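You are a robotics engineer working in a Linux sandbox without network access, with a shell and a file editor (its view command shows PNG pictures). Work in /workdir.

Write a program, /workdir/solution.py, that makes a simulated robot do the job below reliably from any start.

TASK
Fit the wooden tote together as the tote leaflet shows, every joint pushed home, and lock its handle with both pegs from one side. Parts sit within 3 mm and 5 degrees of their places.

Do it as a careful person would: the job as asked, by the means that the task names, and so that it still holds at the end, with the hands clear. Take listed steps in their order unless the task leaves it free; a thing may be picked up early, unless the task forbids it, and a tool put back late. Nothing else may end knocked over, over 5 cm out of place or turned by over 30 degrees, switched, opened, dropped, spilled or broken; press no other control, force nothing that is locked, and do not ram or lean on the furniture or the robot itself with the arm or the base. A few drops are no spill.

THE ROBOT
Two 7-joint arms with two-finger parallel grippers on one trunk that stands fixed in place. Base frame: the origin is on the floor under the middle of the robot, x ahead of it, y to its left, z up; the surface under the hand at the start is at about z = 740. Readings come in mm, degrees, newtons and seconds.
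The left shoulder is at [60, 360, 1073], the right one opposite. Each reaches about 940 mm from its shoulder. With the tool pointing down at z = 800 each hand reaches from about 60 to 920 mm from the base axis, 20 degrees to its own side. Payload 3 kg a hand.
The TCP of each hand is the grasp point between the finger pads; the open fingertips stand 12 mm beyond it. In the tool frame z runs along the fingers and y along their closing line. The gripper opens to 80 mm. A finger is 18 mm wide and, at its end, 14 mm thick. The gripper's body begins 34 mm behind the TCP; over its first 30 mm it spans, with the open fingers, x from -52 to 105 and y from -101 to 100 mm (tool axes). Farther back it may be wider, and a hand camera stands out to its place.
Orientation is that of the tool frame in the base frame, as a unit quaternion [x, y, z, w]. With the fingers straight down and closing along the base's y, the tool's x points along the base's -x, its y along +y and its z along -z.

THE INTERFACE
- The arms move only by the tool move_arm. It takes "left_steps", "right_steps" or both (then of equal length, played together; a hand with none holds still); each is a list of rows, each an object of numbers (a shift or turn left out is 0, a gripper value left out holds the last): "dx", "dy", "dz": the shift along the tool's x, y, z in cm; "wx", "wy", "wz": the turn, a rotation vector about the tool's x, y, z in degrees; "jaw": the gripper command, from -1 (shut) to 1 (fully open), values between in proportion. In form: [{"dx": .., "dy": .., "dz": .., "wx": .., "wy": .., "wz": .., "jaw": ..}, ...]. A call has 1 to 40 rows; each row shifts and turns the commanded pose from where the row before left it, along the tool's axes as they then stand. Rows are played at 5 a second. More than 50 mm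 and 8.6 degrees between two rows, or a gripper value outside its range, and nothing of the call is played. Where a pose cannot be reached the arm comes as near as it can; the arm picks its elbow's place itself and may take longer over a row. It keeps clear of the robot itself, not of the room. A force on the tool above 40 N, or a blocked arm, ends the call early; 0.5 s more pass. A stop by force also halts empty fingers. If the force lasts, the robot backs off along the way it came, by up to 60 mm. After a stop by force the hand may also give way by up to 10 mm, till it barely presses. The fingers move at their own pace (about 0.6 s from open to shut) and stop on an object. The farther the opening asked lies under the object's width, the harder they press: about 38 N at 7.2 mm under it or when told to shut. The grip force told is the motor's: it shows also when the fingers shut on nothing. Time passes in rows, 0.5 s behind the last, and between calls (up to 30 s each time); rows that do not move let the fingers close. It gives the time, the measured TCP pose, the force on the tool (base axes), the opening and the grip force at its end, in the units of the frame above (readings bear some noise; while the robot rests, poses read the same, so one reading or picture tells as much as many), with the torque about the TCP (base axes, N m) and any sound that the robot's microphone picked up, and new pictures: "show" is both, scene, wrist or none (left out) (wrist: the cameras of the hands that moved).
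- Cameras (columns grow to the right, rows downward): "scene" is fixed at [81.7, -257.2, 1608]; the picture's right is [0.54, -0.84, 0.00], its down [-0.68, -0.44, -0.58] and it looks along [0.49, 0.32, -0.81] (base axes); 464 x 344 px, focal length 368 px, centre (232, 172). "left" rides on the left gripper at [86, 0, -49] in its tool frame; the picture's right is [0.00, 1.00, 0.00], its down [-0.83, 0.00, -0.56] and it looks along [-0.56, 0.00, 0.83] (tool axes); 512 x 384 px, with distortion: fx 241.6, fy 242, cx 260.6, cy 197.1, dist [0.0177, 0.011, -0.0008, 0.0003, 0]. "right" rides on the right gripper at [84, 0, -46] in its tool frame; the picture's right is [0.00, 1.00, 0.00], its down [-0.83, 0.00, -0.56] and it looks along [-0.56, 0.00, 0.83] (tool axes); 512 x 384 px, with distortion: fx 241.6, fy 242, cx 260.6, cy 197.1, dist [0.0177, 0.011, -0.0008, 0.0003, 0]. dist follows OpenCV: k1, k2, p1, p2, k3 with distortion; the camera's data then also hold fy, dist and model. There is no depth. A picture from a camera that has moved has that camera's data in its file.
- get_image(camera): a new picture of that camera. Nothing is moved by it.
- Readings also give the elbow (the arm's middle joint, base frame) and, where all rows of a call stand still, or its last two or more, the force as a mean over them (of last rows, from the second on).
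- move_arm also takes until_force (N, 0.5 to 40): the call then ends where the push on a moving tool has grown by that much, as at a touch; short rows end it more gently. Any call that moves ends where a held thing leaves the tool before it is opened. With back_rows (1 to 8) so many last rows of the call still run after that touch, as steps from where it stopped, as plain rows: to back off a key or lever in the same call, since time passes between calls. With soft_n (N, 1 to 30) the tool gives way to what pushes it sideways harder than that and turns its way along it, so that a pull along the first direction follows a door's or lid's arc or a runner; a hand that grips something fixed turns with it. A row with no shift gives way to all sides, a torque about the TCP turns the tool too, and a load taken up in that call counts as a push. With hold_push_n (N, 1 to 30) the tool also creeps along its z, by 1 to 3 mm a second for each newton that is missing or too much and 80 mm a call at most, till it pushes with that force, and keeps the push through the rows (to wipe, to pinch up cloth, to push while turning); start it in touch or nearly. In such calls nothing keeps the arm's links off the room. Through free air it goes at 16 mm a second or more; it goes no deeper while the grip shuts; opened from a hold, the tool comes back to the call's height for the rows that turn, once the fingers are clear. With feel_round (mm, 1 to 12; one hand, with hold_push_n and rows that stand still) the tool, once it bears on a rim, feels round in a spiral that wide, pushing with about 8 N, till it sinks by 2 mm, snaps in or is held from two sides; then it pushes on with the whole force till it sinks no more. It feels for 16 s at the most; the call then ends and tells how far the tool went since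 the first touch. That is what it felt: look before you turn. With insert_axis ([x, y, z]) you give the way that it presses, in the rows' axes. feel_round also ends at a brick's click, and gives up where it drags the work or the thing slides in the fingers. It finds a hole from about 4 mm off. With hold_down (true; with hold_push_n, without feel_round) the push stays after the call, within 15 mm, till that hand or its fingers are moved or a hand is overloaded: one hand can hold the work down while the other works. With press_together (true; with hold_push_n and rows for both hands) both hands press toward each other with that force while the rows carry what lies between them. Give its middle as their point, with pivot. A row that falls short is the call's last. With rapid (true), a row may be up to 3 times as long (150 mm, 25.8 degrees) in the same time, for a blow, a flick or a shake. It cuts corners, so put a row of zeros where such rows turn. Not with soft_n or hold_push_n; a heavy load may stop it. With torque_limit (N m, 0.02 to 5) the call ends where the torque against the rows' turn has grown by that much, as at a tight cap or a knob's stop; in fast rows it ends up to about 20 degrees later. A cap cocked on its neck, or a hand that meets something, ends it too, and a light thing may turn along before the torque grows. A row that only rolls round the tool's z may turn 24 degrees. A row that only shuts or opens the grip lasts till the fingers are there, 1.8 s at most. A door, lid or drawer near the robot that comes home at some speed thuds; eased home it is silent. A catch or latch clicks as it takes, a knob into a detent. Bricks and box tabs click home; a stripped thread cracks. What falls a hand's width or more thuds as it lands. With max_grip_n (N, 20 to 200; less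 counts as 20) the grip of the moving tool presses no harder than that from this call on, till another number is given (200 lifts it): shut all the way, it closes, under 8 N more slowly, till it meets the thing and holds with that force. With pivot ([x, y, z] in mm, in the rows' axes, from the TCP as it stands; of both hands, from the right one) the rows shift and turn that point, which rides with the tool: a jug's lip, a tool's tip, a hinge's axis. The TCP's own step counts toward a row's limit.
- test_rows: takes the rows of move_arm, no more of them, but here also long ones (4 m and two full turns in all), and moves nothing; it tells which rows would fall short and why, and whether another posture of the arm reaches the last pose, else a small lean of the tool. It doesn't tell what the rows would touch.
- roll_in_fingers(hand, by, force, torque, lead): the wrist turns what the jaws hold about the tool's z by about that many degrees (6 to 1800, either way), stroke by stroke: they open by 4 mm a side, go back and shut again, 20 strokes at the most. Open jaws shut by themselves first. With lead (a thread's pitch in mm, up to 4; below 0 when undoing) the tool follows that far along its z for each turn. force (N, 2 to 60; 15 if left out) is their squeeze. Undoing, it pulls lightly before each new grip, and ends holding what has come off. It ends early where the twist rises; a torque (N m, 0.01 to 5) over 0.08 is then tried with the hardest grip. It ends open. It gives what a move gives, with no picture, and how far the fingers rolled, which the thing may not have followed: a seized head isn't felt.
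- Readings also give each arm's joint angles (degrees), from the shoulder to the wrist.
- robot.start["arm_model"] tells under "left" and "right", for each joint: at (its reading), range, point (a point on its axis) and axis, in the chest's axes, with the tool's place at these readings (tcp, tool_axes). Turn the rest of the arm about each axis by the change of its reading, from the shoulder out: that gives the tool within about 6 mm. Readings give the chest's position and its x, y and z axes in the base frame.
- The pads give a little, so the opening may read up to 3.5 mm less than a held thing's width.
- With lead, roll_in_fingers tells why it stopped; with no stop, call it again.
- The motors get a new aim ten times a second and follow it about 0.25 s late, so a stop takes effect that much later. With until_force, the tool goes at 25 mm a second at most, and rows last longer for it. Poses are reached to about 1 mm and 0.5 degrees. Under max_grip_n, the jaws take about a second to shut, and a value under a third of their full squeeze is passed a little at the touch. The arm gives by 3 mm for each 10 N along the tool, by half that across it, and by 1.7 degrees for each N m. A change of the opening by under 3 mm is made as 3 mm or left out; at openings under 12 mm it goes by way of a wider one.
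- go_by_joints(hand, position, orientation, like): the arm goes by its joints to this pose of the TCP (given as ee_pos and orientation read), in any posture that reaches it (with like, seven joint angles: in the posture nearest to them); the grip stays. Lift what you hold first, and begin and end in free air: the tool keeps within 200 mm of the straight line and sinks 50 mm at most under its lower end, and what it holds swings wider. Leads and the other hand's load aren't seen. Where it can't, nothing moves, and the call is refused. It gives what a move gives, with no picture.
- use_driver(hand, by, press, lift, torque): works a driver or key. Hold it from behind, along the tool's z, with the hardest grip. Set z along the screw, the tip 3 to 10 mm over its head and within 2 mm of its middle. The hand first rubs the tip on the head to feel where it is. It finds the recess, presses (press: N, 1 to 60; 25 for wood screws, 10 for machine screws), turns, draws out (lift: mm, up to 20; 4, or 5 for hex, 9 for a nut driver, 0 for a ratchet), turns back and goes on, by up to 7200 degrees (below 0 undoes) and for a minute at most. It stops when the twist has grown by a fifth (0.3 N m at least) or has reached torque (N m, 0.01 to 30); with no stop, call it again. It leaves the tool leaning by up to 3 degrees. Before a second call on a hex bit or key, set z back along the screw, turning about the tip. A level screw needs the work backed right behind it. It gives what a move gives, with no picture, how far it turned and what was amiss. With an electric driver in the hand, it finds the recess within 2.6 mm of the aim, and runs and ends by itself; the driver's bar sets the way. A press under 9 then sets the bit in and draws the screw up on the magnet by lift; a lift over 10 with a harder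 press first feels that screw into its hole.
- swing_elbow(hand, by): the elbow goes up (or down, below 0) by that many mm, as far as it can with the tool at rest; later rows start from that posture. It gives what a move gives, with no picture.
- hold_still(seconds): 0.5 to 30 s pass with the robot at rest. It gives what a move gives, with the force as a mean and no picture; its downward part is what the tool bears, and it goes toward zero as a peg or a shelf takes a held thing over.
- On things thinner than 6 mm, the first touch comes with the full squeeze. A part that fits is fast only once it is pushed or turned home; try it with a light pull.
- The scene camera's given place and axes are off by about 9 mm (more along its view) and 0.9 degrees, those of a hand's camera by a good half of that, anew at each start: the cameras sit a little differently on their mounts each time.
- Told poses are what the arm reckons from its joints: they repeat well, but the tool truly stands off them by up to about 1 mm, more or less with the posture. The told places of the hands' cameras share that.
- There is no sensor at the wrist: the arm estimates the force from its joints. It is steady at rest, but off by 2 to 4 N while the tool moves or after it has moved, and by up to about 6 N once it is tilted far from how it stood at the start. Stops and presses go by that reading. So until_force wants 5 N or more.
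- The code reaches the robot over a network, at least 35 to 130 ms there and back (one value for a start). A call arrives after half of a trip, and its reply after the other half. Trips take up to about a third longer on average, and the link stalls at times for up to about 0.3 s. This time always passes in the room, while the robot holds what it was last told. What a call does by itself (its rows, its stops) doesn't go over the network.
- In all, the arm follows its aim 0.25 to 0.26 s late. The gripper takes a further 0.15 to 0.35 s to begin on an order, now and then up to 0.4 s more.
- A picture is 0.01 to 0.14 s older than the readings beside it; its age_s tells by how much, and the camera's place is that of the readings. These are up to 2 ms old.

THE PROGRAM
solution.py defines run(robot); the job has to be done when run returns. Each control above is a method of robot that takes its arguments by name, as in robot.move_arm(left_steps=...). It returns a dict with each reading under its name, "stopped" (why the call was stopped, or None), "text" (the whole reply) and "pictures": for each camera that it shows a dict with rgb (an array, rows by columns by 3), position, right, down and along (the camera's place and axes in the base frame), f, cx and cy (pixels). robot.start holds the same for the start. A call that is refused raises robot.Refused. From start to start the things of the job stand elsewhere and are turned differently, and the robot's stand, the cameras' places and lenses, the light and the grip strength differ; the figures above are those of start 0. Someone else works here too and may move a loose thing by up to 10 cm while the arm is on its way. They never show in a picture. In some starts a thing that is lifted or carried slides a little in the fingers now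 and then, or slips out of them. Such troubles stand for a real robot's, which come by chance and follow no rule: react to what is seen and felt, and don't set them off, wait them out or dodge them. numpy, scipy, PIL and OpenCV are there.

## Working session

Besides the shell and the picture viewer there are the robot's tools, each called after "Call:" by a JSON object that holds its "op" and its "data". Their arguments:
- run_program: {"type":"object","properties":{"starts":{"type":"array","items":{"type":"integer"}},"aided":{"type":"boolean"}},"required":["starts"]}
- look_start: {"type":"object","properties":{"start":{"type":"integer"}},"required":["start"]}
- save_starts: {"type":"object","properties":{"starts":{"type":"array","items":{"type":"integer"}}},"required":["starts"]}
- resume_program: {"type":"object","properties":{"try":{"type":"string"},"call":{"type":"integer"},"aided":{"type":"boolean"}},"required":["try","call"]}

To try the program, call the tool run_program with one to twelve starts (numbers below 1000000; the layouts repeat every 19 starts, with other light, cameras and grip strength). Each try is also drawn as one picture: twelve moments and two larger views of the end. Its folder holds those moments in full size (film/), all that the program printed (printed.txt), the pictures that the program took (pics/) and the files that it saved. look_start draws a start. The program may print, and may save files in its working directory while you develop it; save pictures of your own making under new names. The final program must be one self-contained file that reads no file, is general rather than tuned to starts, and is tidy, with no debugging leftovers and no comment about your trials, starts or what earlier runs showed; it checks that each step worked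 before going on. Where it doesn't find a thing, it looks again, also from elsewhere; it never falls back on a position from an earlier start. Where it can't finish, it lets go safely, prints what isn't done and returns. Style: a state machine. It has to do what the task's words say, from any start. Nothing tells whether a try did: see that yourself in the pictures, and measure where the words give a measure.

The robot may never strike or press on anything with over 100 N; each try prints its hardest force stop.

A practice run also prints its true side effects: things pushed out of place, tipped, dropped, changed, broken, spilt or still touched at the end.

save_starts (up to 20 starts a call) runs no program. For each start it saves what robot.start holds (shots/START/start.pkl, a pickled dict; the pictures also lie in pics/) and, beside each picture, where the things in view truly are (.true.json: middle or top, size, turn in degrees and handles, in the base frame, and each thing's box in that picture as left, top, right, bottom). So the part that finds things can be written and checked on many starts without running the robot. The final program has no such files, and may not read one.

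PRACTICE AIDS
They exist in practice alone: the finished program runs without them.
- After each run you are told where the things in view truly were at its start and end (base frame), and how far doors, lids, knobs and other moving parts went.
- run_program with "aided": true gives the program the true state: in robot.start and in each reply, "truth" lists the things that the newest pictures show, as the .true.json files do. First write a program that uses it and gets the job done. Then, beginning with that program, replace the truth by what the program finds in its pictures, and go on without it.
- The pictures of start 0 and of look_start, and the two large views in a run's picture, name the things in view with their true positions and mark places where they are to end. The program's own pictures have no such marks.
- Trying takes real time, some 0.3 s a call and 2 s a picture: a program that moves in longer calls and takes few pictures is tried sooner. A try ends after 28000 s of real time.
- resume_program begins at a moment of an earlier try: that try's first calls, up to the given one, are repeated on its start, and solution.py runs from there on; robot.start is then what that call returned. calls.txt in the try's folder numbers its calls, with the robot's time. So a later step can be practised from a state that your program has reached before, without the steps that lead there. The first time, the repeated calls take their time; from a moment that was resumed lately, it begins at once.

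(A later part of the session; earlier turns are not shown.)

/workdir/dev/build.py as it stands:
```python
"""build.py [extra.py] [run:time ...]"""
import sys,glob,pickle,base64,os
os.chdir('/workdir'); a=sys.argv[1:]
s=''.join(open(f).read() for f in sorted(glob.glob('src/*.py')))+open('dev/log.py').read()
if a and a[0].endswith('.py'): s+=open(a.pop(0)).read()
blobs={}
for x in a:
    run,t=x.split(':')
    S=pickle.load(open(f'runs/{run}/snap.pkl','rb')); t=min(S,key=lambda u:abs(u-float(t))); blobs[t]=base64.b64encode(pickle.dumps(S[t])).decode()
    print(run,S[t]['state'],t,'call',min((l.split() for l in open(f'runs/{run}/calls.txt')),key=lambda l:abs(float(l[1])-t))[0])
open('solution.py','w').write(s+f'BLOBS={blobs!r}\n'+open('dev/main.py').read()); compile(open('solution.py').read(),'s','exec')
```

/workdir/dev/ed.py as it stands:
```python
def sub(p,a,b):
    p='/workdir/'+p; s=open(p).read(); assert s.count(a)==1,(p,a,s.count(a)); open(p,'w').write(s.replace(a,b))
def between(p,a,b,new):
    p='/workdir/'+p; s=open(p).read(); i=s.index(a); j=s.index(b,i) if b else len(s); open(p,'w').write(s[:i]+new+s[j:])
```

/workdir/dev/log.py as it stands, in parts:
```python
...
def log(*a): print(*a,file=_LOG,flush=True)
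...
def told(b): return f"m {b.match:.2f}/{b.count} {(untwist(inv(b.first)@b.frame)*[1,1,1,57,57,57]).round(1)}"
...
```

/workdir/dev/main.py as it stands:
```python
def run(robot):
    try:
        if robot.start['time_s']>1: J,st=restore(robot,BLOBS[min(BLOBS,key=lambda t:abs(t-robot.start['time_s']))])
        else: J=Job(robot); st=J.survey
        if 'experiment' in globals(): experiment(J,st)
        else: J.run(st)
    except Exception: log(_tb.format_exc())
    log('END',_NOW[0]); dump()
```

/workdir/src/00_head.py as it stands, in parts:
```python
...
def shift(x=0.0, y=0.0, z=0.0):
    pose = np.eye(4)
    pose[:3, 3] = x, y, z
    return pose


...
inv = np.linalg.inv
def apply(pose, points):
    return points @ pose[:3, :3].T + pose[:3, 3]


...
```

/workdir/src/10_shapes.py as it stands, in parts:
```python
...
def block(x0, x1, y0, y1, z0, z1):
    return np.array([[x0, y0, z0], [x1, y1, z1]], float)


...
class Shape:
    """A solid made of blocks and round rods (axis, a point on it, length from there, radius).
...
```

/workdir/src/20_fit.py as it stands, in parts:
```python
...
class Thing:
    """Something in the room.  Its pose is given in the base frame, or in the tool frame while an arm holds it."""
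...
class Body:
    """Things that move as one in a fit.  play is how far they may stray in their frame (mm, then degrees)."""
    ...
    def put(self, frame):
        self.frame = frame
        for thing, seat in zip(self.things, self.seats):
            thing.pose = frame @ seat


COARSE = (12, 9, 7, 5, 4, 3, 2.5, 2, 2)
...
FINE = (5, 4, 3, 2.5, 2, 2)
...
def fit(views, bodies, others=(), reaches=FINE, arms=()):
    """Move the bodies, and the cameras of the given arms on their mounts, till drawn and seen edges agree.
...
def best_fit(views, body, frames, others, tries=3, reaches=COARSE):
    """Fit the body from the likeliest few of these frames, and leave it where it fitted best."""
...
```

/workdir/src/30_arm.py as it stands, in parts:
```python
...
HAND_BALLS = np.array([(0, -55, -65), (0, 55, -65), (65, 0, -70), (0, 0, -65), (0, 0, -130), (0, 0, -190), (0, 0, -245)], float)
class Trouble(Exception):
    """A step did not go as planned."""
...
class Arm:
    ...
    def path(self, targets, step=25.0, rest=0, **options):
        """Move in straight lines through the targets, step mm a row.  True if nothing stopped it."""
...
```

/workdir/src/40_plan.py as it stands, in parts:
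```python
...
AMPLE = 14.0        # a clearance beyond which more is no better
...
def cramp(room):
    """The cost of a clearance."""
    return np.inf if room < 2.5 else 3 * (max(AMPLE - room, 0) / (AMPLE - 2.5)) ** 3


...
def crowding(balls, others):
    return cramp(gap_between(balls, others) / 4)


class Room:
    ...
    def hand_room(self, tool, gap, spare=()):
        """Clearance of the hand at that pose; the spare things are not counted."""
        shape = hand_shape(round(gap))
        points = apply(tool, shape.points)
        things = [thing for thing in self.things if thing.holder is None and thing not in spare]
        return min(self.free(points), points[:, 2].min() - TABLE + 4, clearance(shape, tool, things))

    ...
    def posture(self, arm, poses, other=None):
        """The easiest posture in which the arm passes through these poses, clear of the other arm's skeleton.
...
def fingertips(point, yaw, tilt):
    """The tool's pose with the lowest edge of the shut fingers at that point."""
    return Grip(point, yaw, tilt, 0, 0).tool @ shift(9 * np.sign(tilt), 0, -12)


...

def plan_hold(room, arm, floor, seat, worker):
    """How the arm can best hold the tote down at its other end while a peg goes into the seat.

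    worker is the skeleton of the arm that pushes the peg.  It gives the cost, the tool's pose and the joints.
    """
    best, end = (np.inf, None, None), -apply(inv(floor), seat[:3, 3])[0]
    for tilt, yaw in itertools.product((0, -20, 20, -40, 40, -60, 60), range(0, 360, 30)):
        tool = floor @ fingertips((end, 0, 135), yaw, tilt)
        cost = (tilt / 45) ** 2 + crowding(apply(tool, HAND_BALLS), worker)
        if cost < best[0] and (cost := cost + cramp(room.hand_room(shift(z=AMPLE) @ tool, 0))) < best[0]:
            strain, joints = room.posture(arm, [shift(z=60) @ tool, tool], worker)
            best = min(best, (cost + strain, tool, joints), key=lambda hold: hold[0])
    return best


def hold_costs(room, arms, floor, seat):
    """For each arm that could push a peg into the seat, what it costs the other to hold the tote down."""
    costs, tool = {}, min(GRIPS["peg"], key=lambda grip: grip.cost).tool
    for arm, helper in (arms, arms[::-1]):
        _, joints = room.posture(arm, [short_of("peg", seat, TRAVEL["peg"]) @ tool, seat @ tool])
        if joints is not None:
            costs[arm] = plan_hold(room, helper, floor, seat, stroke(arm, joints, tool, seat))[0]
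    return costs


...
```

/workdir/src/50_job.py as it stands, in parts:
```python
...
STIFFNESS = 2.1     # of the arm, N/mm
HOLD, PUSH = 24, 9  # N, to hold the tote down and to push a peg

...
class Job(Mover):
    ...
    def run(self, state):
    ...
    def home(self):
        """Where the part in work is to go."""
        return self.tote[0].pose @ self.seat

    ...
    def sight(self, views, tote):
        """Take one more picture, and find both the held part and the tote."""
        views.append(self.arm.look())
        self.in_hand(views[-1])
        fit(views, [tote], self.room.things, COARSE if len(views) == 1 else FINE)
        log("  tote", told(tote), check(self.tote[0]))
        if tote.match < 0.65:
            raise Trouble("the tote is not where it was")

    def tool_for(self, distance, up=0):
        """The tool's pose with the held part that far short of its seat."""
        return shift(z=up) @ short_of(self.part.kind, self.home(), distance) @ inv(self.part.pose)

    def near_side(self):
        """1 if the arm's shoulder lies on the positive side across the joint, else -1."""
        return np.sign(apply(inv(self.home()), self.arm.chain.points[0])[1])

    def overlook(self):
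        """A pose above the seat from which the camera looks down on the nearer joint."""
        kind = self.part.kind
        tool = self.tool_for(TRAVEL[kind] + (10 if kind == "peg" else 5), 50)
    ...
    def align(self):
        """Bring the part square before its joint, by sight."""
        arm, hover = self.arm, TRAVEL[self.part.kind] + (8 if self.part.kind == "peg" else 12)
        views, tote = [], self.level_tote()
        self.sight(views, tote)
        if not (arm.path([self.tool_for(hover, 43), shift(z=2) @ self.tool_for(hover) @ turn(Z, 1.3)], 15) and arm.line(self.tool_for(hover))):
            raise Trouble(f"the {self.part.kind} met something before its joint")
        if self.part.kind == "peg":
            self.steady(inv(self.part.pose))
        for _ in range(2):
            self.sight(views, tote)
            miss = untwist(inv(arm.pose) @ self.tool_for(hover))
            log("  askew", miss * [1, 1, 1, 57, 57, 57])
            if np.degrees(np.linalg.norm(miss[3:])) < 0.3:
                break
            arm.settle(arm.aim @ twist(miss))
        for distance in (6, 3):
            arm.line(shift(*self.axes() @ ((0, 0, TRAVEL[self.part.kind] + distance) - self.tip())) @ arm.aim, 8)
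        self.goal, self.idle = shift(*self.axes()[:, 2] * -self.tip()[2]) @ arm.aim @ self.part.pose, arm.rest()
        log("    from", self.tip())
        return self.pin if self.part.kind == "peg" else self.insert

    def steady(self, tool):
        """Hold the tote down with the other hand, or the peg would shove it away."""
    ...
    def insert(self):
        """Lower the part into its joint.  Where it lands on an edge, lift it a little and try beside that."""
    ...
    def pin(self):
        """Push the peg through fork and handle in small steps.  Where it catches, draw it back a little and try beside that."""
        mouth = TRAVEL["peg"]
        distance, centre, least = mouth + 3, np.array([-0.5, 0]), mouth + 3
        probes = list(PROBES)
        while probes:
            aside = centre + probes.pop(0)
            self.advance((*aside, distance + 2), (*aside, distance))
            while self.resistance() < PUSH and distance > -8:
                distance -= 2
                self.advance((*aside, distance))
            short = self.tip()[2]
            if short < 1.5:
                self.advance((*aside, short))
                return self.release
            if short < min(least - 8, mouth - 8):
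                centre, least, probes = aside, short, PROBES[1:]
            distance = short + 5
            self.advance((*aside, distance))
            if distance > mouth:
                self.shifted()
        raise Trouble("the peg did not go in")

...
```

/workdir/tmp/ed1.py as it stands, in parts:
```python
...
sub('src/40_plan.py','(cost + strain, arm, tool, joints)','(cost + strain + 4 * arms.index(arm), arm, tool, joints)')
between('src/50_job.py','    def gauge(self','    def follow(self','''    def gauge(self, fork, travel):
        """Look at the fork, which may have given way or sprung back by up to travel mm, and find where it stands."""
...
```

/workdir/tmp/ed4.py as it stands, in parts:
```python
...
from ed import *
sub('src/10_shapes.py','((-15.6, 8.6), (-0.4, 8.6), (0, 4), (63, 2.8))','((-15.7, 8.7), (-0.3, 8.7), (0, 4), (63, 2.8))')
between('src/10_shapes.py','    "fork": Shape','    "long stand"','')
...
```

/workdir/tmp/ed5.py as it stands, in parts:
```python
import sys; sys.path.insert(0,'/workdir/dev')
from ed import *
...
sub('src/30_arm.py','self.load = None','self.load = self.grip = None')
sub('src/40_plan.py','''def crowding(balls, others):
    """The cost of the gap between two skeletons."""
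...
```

View /workdir/tmp/m.png

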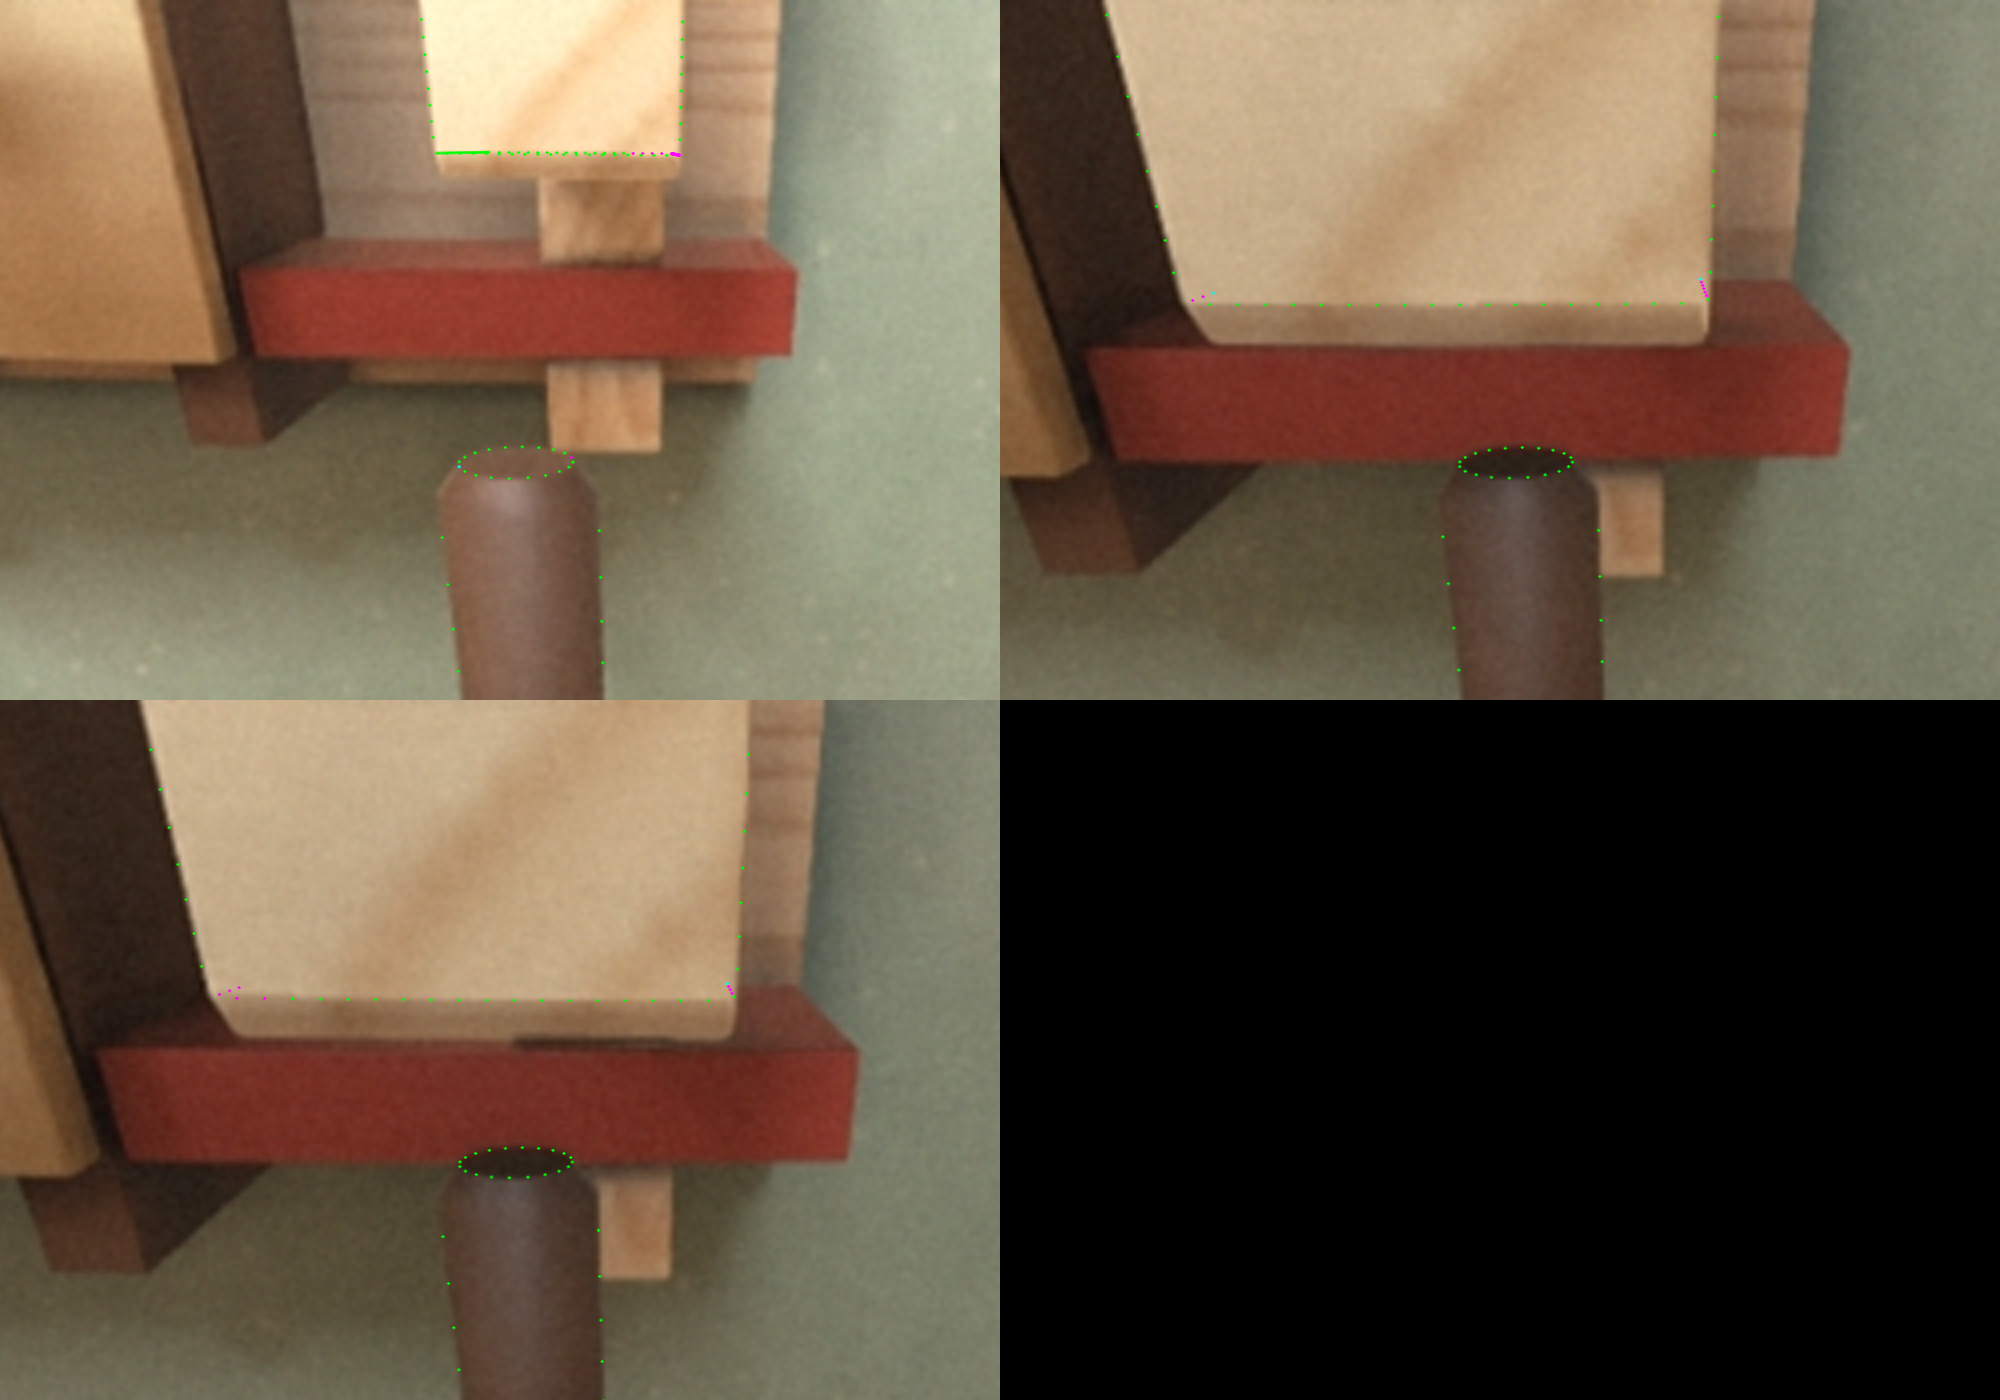

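```bash
cd /workdir; sed -n 134,136p tmp/src_bak3/10_shapes.py; for s in 43 48; do echo $s; sed -n '/choose peg/,$p' runs/039_start$s/log.txt | grep -E 'tip|tote|==|seated|in hand' | cut -c1-130 | grep -vE '== (fetch|bring|choose|release|check)'; done
```

```text
    "fork": Shape("pine", [block(0, 20.6, -9, 9, -15, 15), block(0, 60, -9, 9, -60, -15), block(39.4, 60, -9, 9, -15, 15)],
                  rims=[((0, 0, 0), 0, 4.5)], pitch=1.5),
    "long stand": rack(101, 40, [(-77, 6.5), (-27, 6.5), (25, 9.5), (77, 9.5)]),
43
  in hand 66 m 0.94/82 [ 0.4  0.4  0.6  0.  -0.2  0.4] 16.7
== align t=462.8 real=465
  in hand 67 m 0.95/82 [ 0.4  0.4  0.5 -0.  -0.1  0.3] 16.7
  tote m 0.93/258 [-0.  -0.4 -0.2 -0.  -0.   0.2] true-est [0.3 0.2 0.2]
  in hand 68 m 0.91/82 [ 0.4  0.4  0.5 -0.  -0.3  0.3] 16.7
  tote m 0.90/423 [ 0.2 -0.2 -0.3  0.  -0.1  0.2] true-est [ 0.2 -0.   0.3]
  in hand 69 m 0.95/82 [ 0.4  0.3  0.4 -0.  -0.5  0.3] 16.7
  tote m 0.90/582 [ 0.3 -0.1 -0.3  0.  -0.1  0.2] true-est [ 0.2 -0.1  0.3]
== start_peg t=471.1 real=475
  in hand 70 m 0.94/82 [ 0.3  0.3  0.5 -0.  -0.5  0.3] 16.7
    tip -3 70 0.96 [ 0.7 -0.   0.4] [-4.2 -0.3 -0. ] [-2.7 -0.2  0.3] TRUE short 69 end [0.8 0.  0.5]
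  in hand 71 m 0.88/82 [ 0.1  0.3  0.6 -0.  -0.4  0.3] 16.7
    tip -3 71 0.90 [0.8 0.1 0.5] [-3.6  0.1 -0.4] [-2.2  0.6 -0.7] TRUE short 68 end [0.8 0.  0.5]
    tip 4 72 0.97 [1.3 0.5 0.6] [ 3.6 -0.1 -0.3] [-2.3 -0.3 -1.8] TRUE short 60 end [0.8 0.  0.5]
    tip 9 73 0.92 [1.3 0.2 0.4] [ 8.7  0.1 -0.6] [-0.7 -0.2 -1.3] TRUE short 56 end [0.8 0.  0.5]
    tip 17 74 0.96 [1.3 0.5 0.1] [16.4  0.3 -0.6] [-0.6 -0.6 -1.5] TRUE short 47 end [0.8 0.  0.5]
    tip 25 75 0.72 [3.5 1.  0.3] [21.5 -0.   0.1] [-3.  -0.5 -1.6] TRUE short 42 end [2.1 0.4 1.5]
  seated 76 m 0.85/59 [-48.1   0.   -4.4  -0.   -4.2   0.4] m 0.90/400 [-0.5 -1.   0.2 -0.2 -0.1  0.6] true-est [-2.7  6.1  0.6] s
== press t=488.8 real=500
  seated 77 m 0.88/59 [-48.1  -1.6  -4.3  -0.   -4.2   1.1] m 0.86/464 [-1.   5.6  0.3 -0.1 -0.  -2.4] true-est [-3.   5.8  0.4] s
== press t=500.3 real=511
  seated 78 m 0.88/61 [-49.2  -2.5  -5.7  -0.1  -5.6   1.7] m 0.88/469 [-1.   6.   0.5 -0.  -0.1 -2.8] true-est [-2.9  7.5  2. ] s
== press t=511.5 real=524
  seated 79 m 0.90/41 [-24.7  -0.5  -1.4  -0.   -1.4  -0.2] m 0.85/449 [ 0.   0.5  0.2  0.1 -0.   0. ] true-est [ 0.8 -2.9 -0.4] s
== press t=522.6 real=534
  seated 80 m 0.86/28 [-0.  -0.  -0.6 -0.  -1.   0. ] m 0.86/442 [-0.1 -0.3  0.3  0.1  0.  -0. ] true-est [ 2.8 -5.2 -1.1] short 2
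  in hand 83 m 0.79/81 [-0.4  0.3 -1.1 -0.  -1.7  0. ] 17.1
== align t=556.8 real=565
  in hand 84 m 0.77/81 [-0.2  0.3 -1.4  0.  -1.9 -0. ] 17.1
  tote m 0.87/289 [-0.3 -0.5  0.9 -0.1  0.1 -0.1] true-est [ 0.3  0.6 -0.9]
  in hand 85 m 0.85/81 [-1.3  0.3  2.1 -0.   1.2 -0. ] 17.1
  tote m 0.80/480 [-0.  -0.5  1.3 -0.1 -0.1 -0.1] true-est [ 0.   0.5 -1.3]
  in hand 86 m 0.92/81 [-1.2  0.3  1.7 -0.   0.9 -0.1] 17.1
  tote m 0.77/621 [-0.1 -0.5  1.3 -0.1 -0.1 -0.1] true-est [ 0.   0.5 -1.3]
== start_peg t=565.4 real=576
  in hand 87 m 0.76/81 [-1.4  0.3  2.3 -0.   1.7 -0. ] 17.1
    tip -3 87 0.69 [ 1.  -0.7 -0. ] [-4.5  0.3 -0.1] [-1.7 -0.9  0.4] TRUE short 69 end [ 0.5 -0.7 -1.5]
  in hand 88 m 0.82/81 [-1.4  0.3  2.2 -0.   1.6 -0.1] 17.1
    tip -3 88 0.72 [ 1.   0.2 -0. ] [-3.7 -1.  -0.6] [-2.  -1.  -0.6] TRUE short 67 end [ 0.5 -0.7 -1.5]
  in hand 89 m 0.79/73 [-1.3  0.2  5.2  0.   4.7  0. ] 17.1
    tip -3 89 0.97 [ 0.5 -0.5 -1. ] [-2.7  0.4  0.6] [-1.3  0.  -1.8] TRUE short 67 end [ 0.5 -0.7 -1.5]
  in hand 90 m 0.77/78 [-1.6  0.3  2.8 -0.   2.3 -0. ] 17.1
    tip -3 90 0.69 [ 0.8 -0.1 -1. ] [-3.6  0.3 -1.7] [-0.7 -1.  -0.6] TRUE short 68 end [ 0.5 -0.7 -1.5]
    tip 4 91 0.90 [ 0.9 -0.6 -1.1] [ 2.9  0.1 -0.6] [-1.3 -0.5 -0.6] TRUE short 62 end [ 0.5 -0.7 -1.5]
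    tip 9 92 0.51 [2.3 0.  0.2] [ 6.8 -1.  -1. ] [-0.3 -1.7 -0.8] TRUE short 56 end [ 0.5 -0.7 -1.5]
    tip 17 93 0.90 [ 1.4 -0.5 -1. ] [17.1  0.1 -0.9] [-0.5 -1.  -1. ] TRUE short 46 end [ 0.5 -0.7 -1.5]
    tip 25 94 0.63 [ 0.7 -0.1 -0.2] [25.2 -0.1 -0.9] [ 0.1 -0.8 -2.2] TRUE short 39 end [ 0.5 -0.7 -1.5]
    tip 32 95 0.68 [ 0.9 -0.   0. ] [30.9 -0.6 -1.5] [-0.7 -1.6 -1.8] TRUE short 33 end [ 0.5 -0.7 -1.5]
  seated 96 m 0.96/45 [-32.3  -1.   -2.1   0.   -2.3   0.1] m 0.88/438 [-0.3 -0.1  1.1  0.1  0.1 -0.2] true-est [ 0.2  0.8 -0.6] s
== press t=590.8 real=603
  seated 97 m 0.94/32 [-10.8  -0.4  -1.   -0.   -1.2   0. ] m 0.88/488 [-0.   0.2  1.3 -0.1  0.2  0.1] true-est [-0.1  1.1 -0.6] s
== press t=602.5 real=611
  seated 98 m 0.90/10 [-2.  -0.  -0.6 -0.  -1.1 -0. ] m 0.86/490 [ 0.3  2.1  1.6 -0.1  0.2  1. ] true-est [-1.   2.7 -2.1] short 2
== finish t=613.3 real=621
48
  in hand 79 m 0.90/80 [ 0.9 -0.2 -1.  -0.  -1.7  0.6] 17.0
== align t=521.5 real=517
  in hand 80 m 0.95/80 [ 1.  -0.2 -0.9 -0.  -1.4  0.5] 17.0
  tote m 0.75/260 [ 0.3 -0.4  0.1 -0.1  0.4  0. ] true-est [ 0.9 -0.6 -0.1]
  in hand 81 m 0.85/79 [ 1.3 -0.2 -1.4 -0.  -2.6  0.5] 17.0
  tote m 0.72/461 [ 0.2 -0.4  0.2 -0.2  0.5  0. ] true-est [ 0.8 -0.7 -0.2]
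  in hand 82 m 0.93/80 [ 0.9 -0.2 -1.  -0.  -1.8  0.5] 17.0
  tote m 0.73/657 [ 0.3 -0.4  0.2 -0.2  0.5  0. ] true-est [ 0.9 -0.8 -0.2]
== start_peg t=530.2 real=528
  in hand 83 m 0.86/79 [ 0.9 -0.2 -1.1 -0.  -2.1  0.4] 17.0
    tip -3 83 0.79 [ 0.1  1.9 -0. ] [-3.5 -1.8 -0.3] [-1.   0.2  1.2] TRUE short 68 end [-1.2 -2.3 -1.1]
  in hand 84 m 0.86/79 [ 1.4 -0.2 -1.4 -0.  -2.2  0.4] 17.0
    tip -3 84 0.51 [-0.3  1.  -0. ] [-2.4  0.4 -0.8] [-0.9  0.2  1. ] TRUE short 67 end [-1.2 -2.3 -1.1]
  in hand 85 m 0.81/79 [ 1.3 -0.2 -1.3 -0.  -2.3  0.4] 17.0
    tip -3 85 0.67 [ 0.2  2.1 -0. ] [-3.5 -1.1 -0.6] [-0.5  0.4  1.1] TRUE short 68 end [-1.2 -2.3 -1.1]
  in hand 86 m 0.83/79 [ 1.4 -0.2 -1.5 -0.  -2.3  0.4] 17.0
    tip -3 86 0.88 [ 0.1  0.5 -0. ] [-2.6  1.6 -0.5] [-0.2  0.6  0.4] TRUE short 67 end [-1.2 -2.3 -1.1]
    tip 4 87 0.66 [ 3.1 -0.5 -0. ] [1.  1.2 0.2] [-3.6  0.4  0.9] TRUE short 63 end [ 1.  -1.7 -0.1]
  in hand 88 m 0.84/79 [ 1.  -0.2 -1.1 -0.  -2.   0.2] 17.0
    tip -3 88 0.51 [ 0.6 -1.4 -0. ] [-0.6  1.7 -0.8] [0.1 0.2 0.6] TRUE short 66 end [ 0.8 -2.7 -1.1]
  in hand 89 m 0.87/79 [ 0.9 -0.2 -1.1 -0.  -2.1  0.2] 17.0
    tip -3 89 0.90 [ 1.5 -3.8  0.1] [-3.7  2.7 -1.4] [-1.5  0.2  0.4] TRUE short 69 end [ 0.8 -2.7 -1.1]
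  in hand 90 m 0.89/79 [ 0.9 -0.2 -1.  -0.  -1.9  0.2] 17.0
    tip -3 90 0.57 [ 0.5 -3.8  0.2] [-1.8  0.9 -1.2] [-1.5 -0.1  0.7] TRUE short 67 end [ 0.8 -2.7 -1.1]
  in hand 91 m 0.89/79 [ 0.9 -0.2 -1.  -0.  -1.7  0.2] 17.0
    tip -3 91 0.95 [ 1.4 -3.8 -0.1] [-3.7  0.4 -1.1] [-2.5 -0.2 -0.4] TRUE short 68 end [ 0.8 -2.7 -1.1]
    tip 4 92 0.93 [ 1.6 -4.1 -1. ] [ 4.4  0.7 -2. ] [-1.7 -0.   0.1] TRUE short 60 end [ 0.8 -2.7 -1.1]
    tip 9 93 1.00 [ 2.  -4.1 -0.8] [ 9.   0.6 -1.6] [-1.1  0.   0.8] TRUE short 55 end [ 0.8 -2.7 -1.1]
    tip 17 94 0.93 [ 2.1 -3.6 -0.9] [17.2  0.7 -1.9] [-1.3  0.2  1.4] TRUE short 47 end [ 0.8 -2.7 -1.1]
    tip 25 95 0.92 [ 5.3 -3.8 -0.3] [21.2  0.  -0.7] [-4.5 -0.4  1.7] TRUE short 42 end [ 2.9 -2.1 -0.1]
  seated 96 m 0.99/67 [-43.3  -2.   -3.8   0.   -3.   -0.4] m 0.73/338 [-0.3  1.3  0.4 -0.3  0.1 -0.8] true-est [-0.   1.4  0.3] s
== press t=567.7 real=574
  seated 97 m 0.98/57 [-24.1   0.4  -1.2  -0.   -1.3   0.2] m 0.74/441 [-0.1 -0.   1.5 -0.  -0.1  0.1] true-est [ 0.1  0.  -1.5] s
== press t=579.9 real=582
  seated 98 m 0.94/23 [-5.3  0.3 -0.8 -0.  -1.2  0. ] m 0.81/423 [ 0.2 -0.4  1.1 -0.1 -0.2  0. ] true-est [ 0.4  0.4 -1.4] short 5
== press t=591.3 real=589
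  seated 99 m 0.77/13 [-1.   0.1 -0.7  0.  -1.1  0. ] m 0.80/437 [-0.3 -1.5  1.1  0.  -0.1  0.8] true-est [-0.3  1.  -1.7] short 1
  in hand 102 m 0.93/80 [ 0.5 -0.3  0.1  0.  -0.9  0.7] 17.0
== align t=625.3 real=616
  in hand 103 m 0.97/80 [ 0.5 -0.2  0.1 -0.  -0.9  0.5] 17.0
  tote m 0.85/257 [-0.4 -0.  -0.4  0.   0.2  0. ] true-est [ 0.8 -1.1  0.4]
  in hand 104 m 0.92/79 [ 1.3 -0.2 -0.6 -0.  -2.1  0.4] 16.6
  tote m 0.82/462 [-0.4  0.1 -0.5  0.1  0.2  0.1] true-est [ 0.7 -1.   0.5]
  in hand 105 m 0.76/79 [ 1.1 -0.2 -0.9 -0.  -3.3  0.3] 16.6
  tote m 0.84/671 [-0.4  0.2 -0.6  0.1  0.1  0.1] true-est [ 0.7 -0.9  0.6]
== start_peg t=634.0 real=625
  in hand 106 m 0.82/79 [ 0.7 -0.2 -0.7 -0.  -2.5  0.3] 16.6
    tip -3 106 0.72 [ 0.  -2.3  0. ] [-3.9  3.3  0.9] [-0.9 -0.1  1. ] TRUE short 70 end [ 0.2 -0.1  0.8]
  in hand 107 m 0.81/80 [ 0.4 -0.2 -0.1 -0.  -1.8  0.3] 16.6
    tip -3 107 0.71 [ 0.2 -0.2  0.1] [-3.8 -2.   0.5] [-0.3  0.1  1.4] TRUE short 70 end [ 0.2 -0.1  0.8]
  in hand 108 m 0.84/80 [ 0.4 -0.2 -0.2 -0.  -1.8  0.3] 16.6
    tip -3 108 0.82 [ 0.1 -0.1  0.2] [-4.  -0.4 -0.2] [-0.5  0.3  0.7] TRUE short 69 end [ 0.2 -0.1  0.8]
  in hand 109 m 0.88/80 [ 0.4 -0.2 -0.1 -0.  -1.5  0.3] 16.6
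    tip -3 109 0.65 [ 0.1 -0.1  0.2] [-4.  -0.  -0.4] [-0.8  0.3  0.5] TRUE short 69 end [ 0.2 -0.1  0.8]
    tip 4 110 0.93 [ 0.4 -0.3  0.6] [ 2.8  0.1 -0.5] [-1.3  0.4  0.6] TRUE short 62 end [ 0.2 -0.1  0.8]
    tip 9 111 1.00 [ 0.7 -0.2  0.6] [ 7.7  0.2 -0.5] [-0.5  0.3  0.1] TRUE short 57 end [ 0.2 -0.1  0.8]
    tip 17 112 0.81 [1.4 0.1 0.4] [14.9  0.  -0.3] [-2.7  0.6  1.3] TRUE short 49 end [ 0.2 -0.1  0.8]
    tip 25 113 0.76 [7.9 0.9 0. ] [16.9 -0.9 -0.4] [-3.9  0.7  2.1] TRUE short 48 end [7.5 0.2 0.8]
  seated 114 m 0.92/59 [-45.1  -1.7  -3.7  -0.1  -3.6   1.7] m 0.90/389 [ 0.5  0.6 -0.2  0.2  0.1  0.3] true-est [ 0.6 -1.3  0.4] 
== press t=658.0 real=651
  seated 115 m 0.98/43 [-28.2  -0.   -1.7  -0.   -1.8   0.2] m 0.84/445 [ 0.2 -1.4  0.   0.2  0.  -0.5] true-est [-0.5  0.2 -0.2] 
== press t=670.2 real=660
  seated 116 m 0.83/23 [-5.5  0.3 -0.8 -0.  -1.2  0. ] m 0.85/440 [0.1 0.3 0.1 0.2 0.  0.1] true-est [ 1.2 -2.7 -0.7] short 5.5 TR
== press t=681.2 real=668
  seated 117 m 0.91/11 [-2.   0.  -0.7 -0.  -1.1 -0. ] m 0.79/443 [ 0.4 -1.5  0.   0.2 -0.1 -0.7] true-est [-0.4  3.1 -0.9] short 
== finish t=691.9 real=676
```

```bash
cd /workdir; cat dev/ed.py; cat > tmp/ed6.py <<'E'
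import sys; sys.path.insert(0,'/workdir/dev')
from ed import *
sub('src/10_shapes.py','''    "long stand": rack''','''    "prong": Shape("pine", [block(2, 20.6, -9, 9, 14.9, 15)], rims=[((0, 0, 0), 0, 4.6)], fills=[block(0, 20.6, -9, 9, -15, 13)], pitch=1.0),
    "long stand": rack''')
between('src/40_plan.py','def plan_hold','def hold_costs','''def plan_hold(room, arm, floor, seat, worker):
    """How the arm can best hold the tote down by its handle, as near the middle as may be, while a peg goes into the seat.

    worker is the skeleton of the arm that pushes the peg.  It gives the cost, the tool's pose and the joints.
    """
    best, side = (np.inf, None, None), -np.sign(apply(inv(floor), seat[:3, 3])[0])
    holds = []
    for along, tilt, yaw in itertools.product((25, 45, 70), (0, -20, 20, -40, 40, -55, 55), range(0, 360, 30)):
        tool = floor @ fingertips((side * along, 0, 135), yaw, tilt)
        holds.append(((tilt / 50) ** 2 + (along / 45) ** 2 + crowding(apply(tool, HAND_BALLS), worker), tool))
    for cost, tool in sorted(holds, key=lambda hold: hold[0]):
        if cost < best[0] and (cost := cost + cramp(room.hand_room(shift(z=AMPLE) @ tool, 0))) < best[0]:
            strain, joints = room.posture(arm, [shift(z=60) @ tool, tool], worker)
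            best = min(best, (cost + strain, tool, joints), key=lambda hold: hold[0])
    return best


''')
sub('src/50_job.py','HOLD, PUSH = 24, 9 ','HOLD, PUSH = 26, 7 ')
sub('src/50_job.py','''            raise Trouble("the tote is not where it was")
''','''            raise Trouble("the tote is not where it was")
        if self.part.kind == "peg":
            self.find_prong(views[-1], tote)

    def find_prong(self, view, tote):
        """The end board has some play, so the hole is placed by the top of the very prong that the peg enters."""
        prong = Body([Thing("prong", self.home())], np.array([2, 1.5, 1.5, 0.1, 0.1, 0.3]))
        frames = [self.home() @ shift(*offset) for offset in itertools.product(np.arange(-2, 2.1, 0.5), repeat=3)]
        best_fit([view], prong, frames, [self.part], 4, FINE)
        log("  prong", told(prong))
        if prong.match > 0.75:
            tote.put(prong.frame @ inv(self.seat))
''')
sub('src/50_job.py','''            self.steady(inv(self.part.pose))
''','''            self.steady(inv(self.part.pose))
            views = []
''')
sub('src/50_job.py','''        fit(views, [tote], self.room.things, COARSE if len(views) == 1 else FINE)''','''        fit(views, [tote], self.room.things, COARSE)''')
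sub('src/50_job.py','np.array([-0.5, 0]), mouth + 3','np.array([-0.3, 0]), mouth + 3')
E
python tmp/ed6.py; python dev/build.py 040_start42:515 039_start47:436.9
```

```text
def sub(p,a,b):
    p='/workdir/'+p; s=open(p).read(); assert s.count(a)==1,(p,a,s.count(a)); open(p,'w').write(s.replace(a,b))
def between(p,a,b,new):
    p='/workdir/'+p; s=open(p).read(); i=s.index(a); j=s.index(b,i) if b else len(s); open(p,'w').write(s[:i]+new+s[j:])
040_start42 bring 515.0 call 366
039_start47 fetch 436.9 call 302
```

```bash
cd /workdir; cat > dev/x_choose.py <<'E'
def experiment(J,st): J.run(J.choose)
E
python dev/build.py dev/x_choose.py 039_start42:473.9 039_start47:436.9
```

```text
039_start42 bring 473.9 call 336
039_start47 fetch 436.9 call 302
```

Call:
{"op": "resume_program", "data": {"try": "runs/039_start42", "call": 336, "aided": true}}

```text
start 42: the program ran to its end; ended at 781 s after 226 calls; force stops 0; side effects: none; picture: runs/041_start42/film.png
truly, at the start (base frame, mm): tote floor middle [561.0, 32.0, 749.0], turned -47.0 degrees; tote end middle [586.0, 491.0, 819.0], turned 0.0 degrees; tote side middle [649.0, -222.0, 788.0], turned -91.0 degrees; tote divider middle [586.0, 387.0, 788.0], turned 0.0 degrees; locking peg middle [555.0, -185.0, 760.0], turned 79.0 degrees; tote end middle [586.0, 439.0, 819.0], turned 0.0 degrees; tote side middle [701.0, -222.0, 788.0], turned -91.0 degrees; tote divider middle [585.0, 337.0, 788.0], turned 0.0 degrees; locking peg middle [546.0, -233.0, 760.0], turned 79.0 degrees; tote lid middle [742.0, 275.0, 756.0], turned -13.0 degrees; tote handle middle [798.0, -22.0, 755.0], turned -88.0 degrees; peg rest middle [554.0, -210.0, 750.0], turned -101.0 degrees; wing nut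 middle [559.0, -430.0, 752.0], turned 110.0 degrees; short board stand middle [675.0, -222.0, 758.0], turned -1.0 degrees; tote leaflet middle [944.0, 130.0, 873.0], turned -90.0 degrees; round spacer middle [632.0, -435.0, 750.0], turned 90.0 degrees
truly, at the end (base frame, mm): tote floor middle [566.0, 37.0, 749.0], turned -47.0 degrees; tote end middle [634.0, -37.0, 817.0], turned -137.0 degrees; tote side middle [529.0, 3.0, 786.0], turned 133.0 degrees; tote divider middle [540.0, 65.0, 786.0], turned 43.0 degrees; locking peg middle [630.0, -41.0, 877.0], turned 132.0 degrees; tote end middle [498.0, 111.0, 817.0], turned 43.0 degrees; tote side middle [603.0, 71.0, 786.0], turned -47.0 degrees; tote divider middle [592.0, 9.0, 786.0], turned 43.0 degrees; locking peg middle [494.0, 107.0, 877.0], turned 133.0 degrees; tote lid middle [566.0, 36.0, 824.0], turned -48.0 degrees; tote handle middle [567.0, 37.0, 878.0], turned 132.0 degrees; wing nut middle [559.0, -430.0, 752.0], turned 110.0 degrees
```

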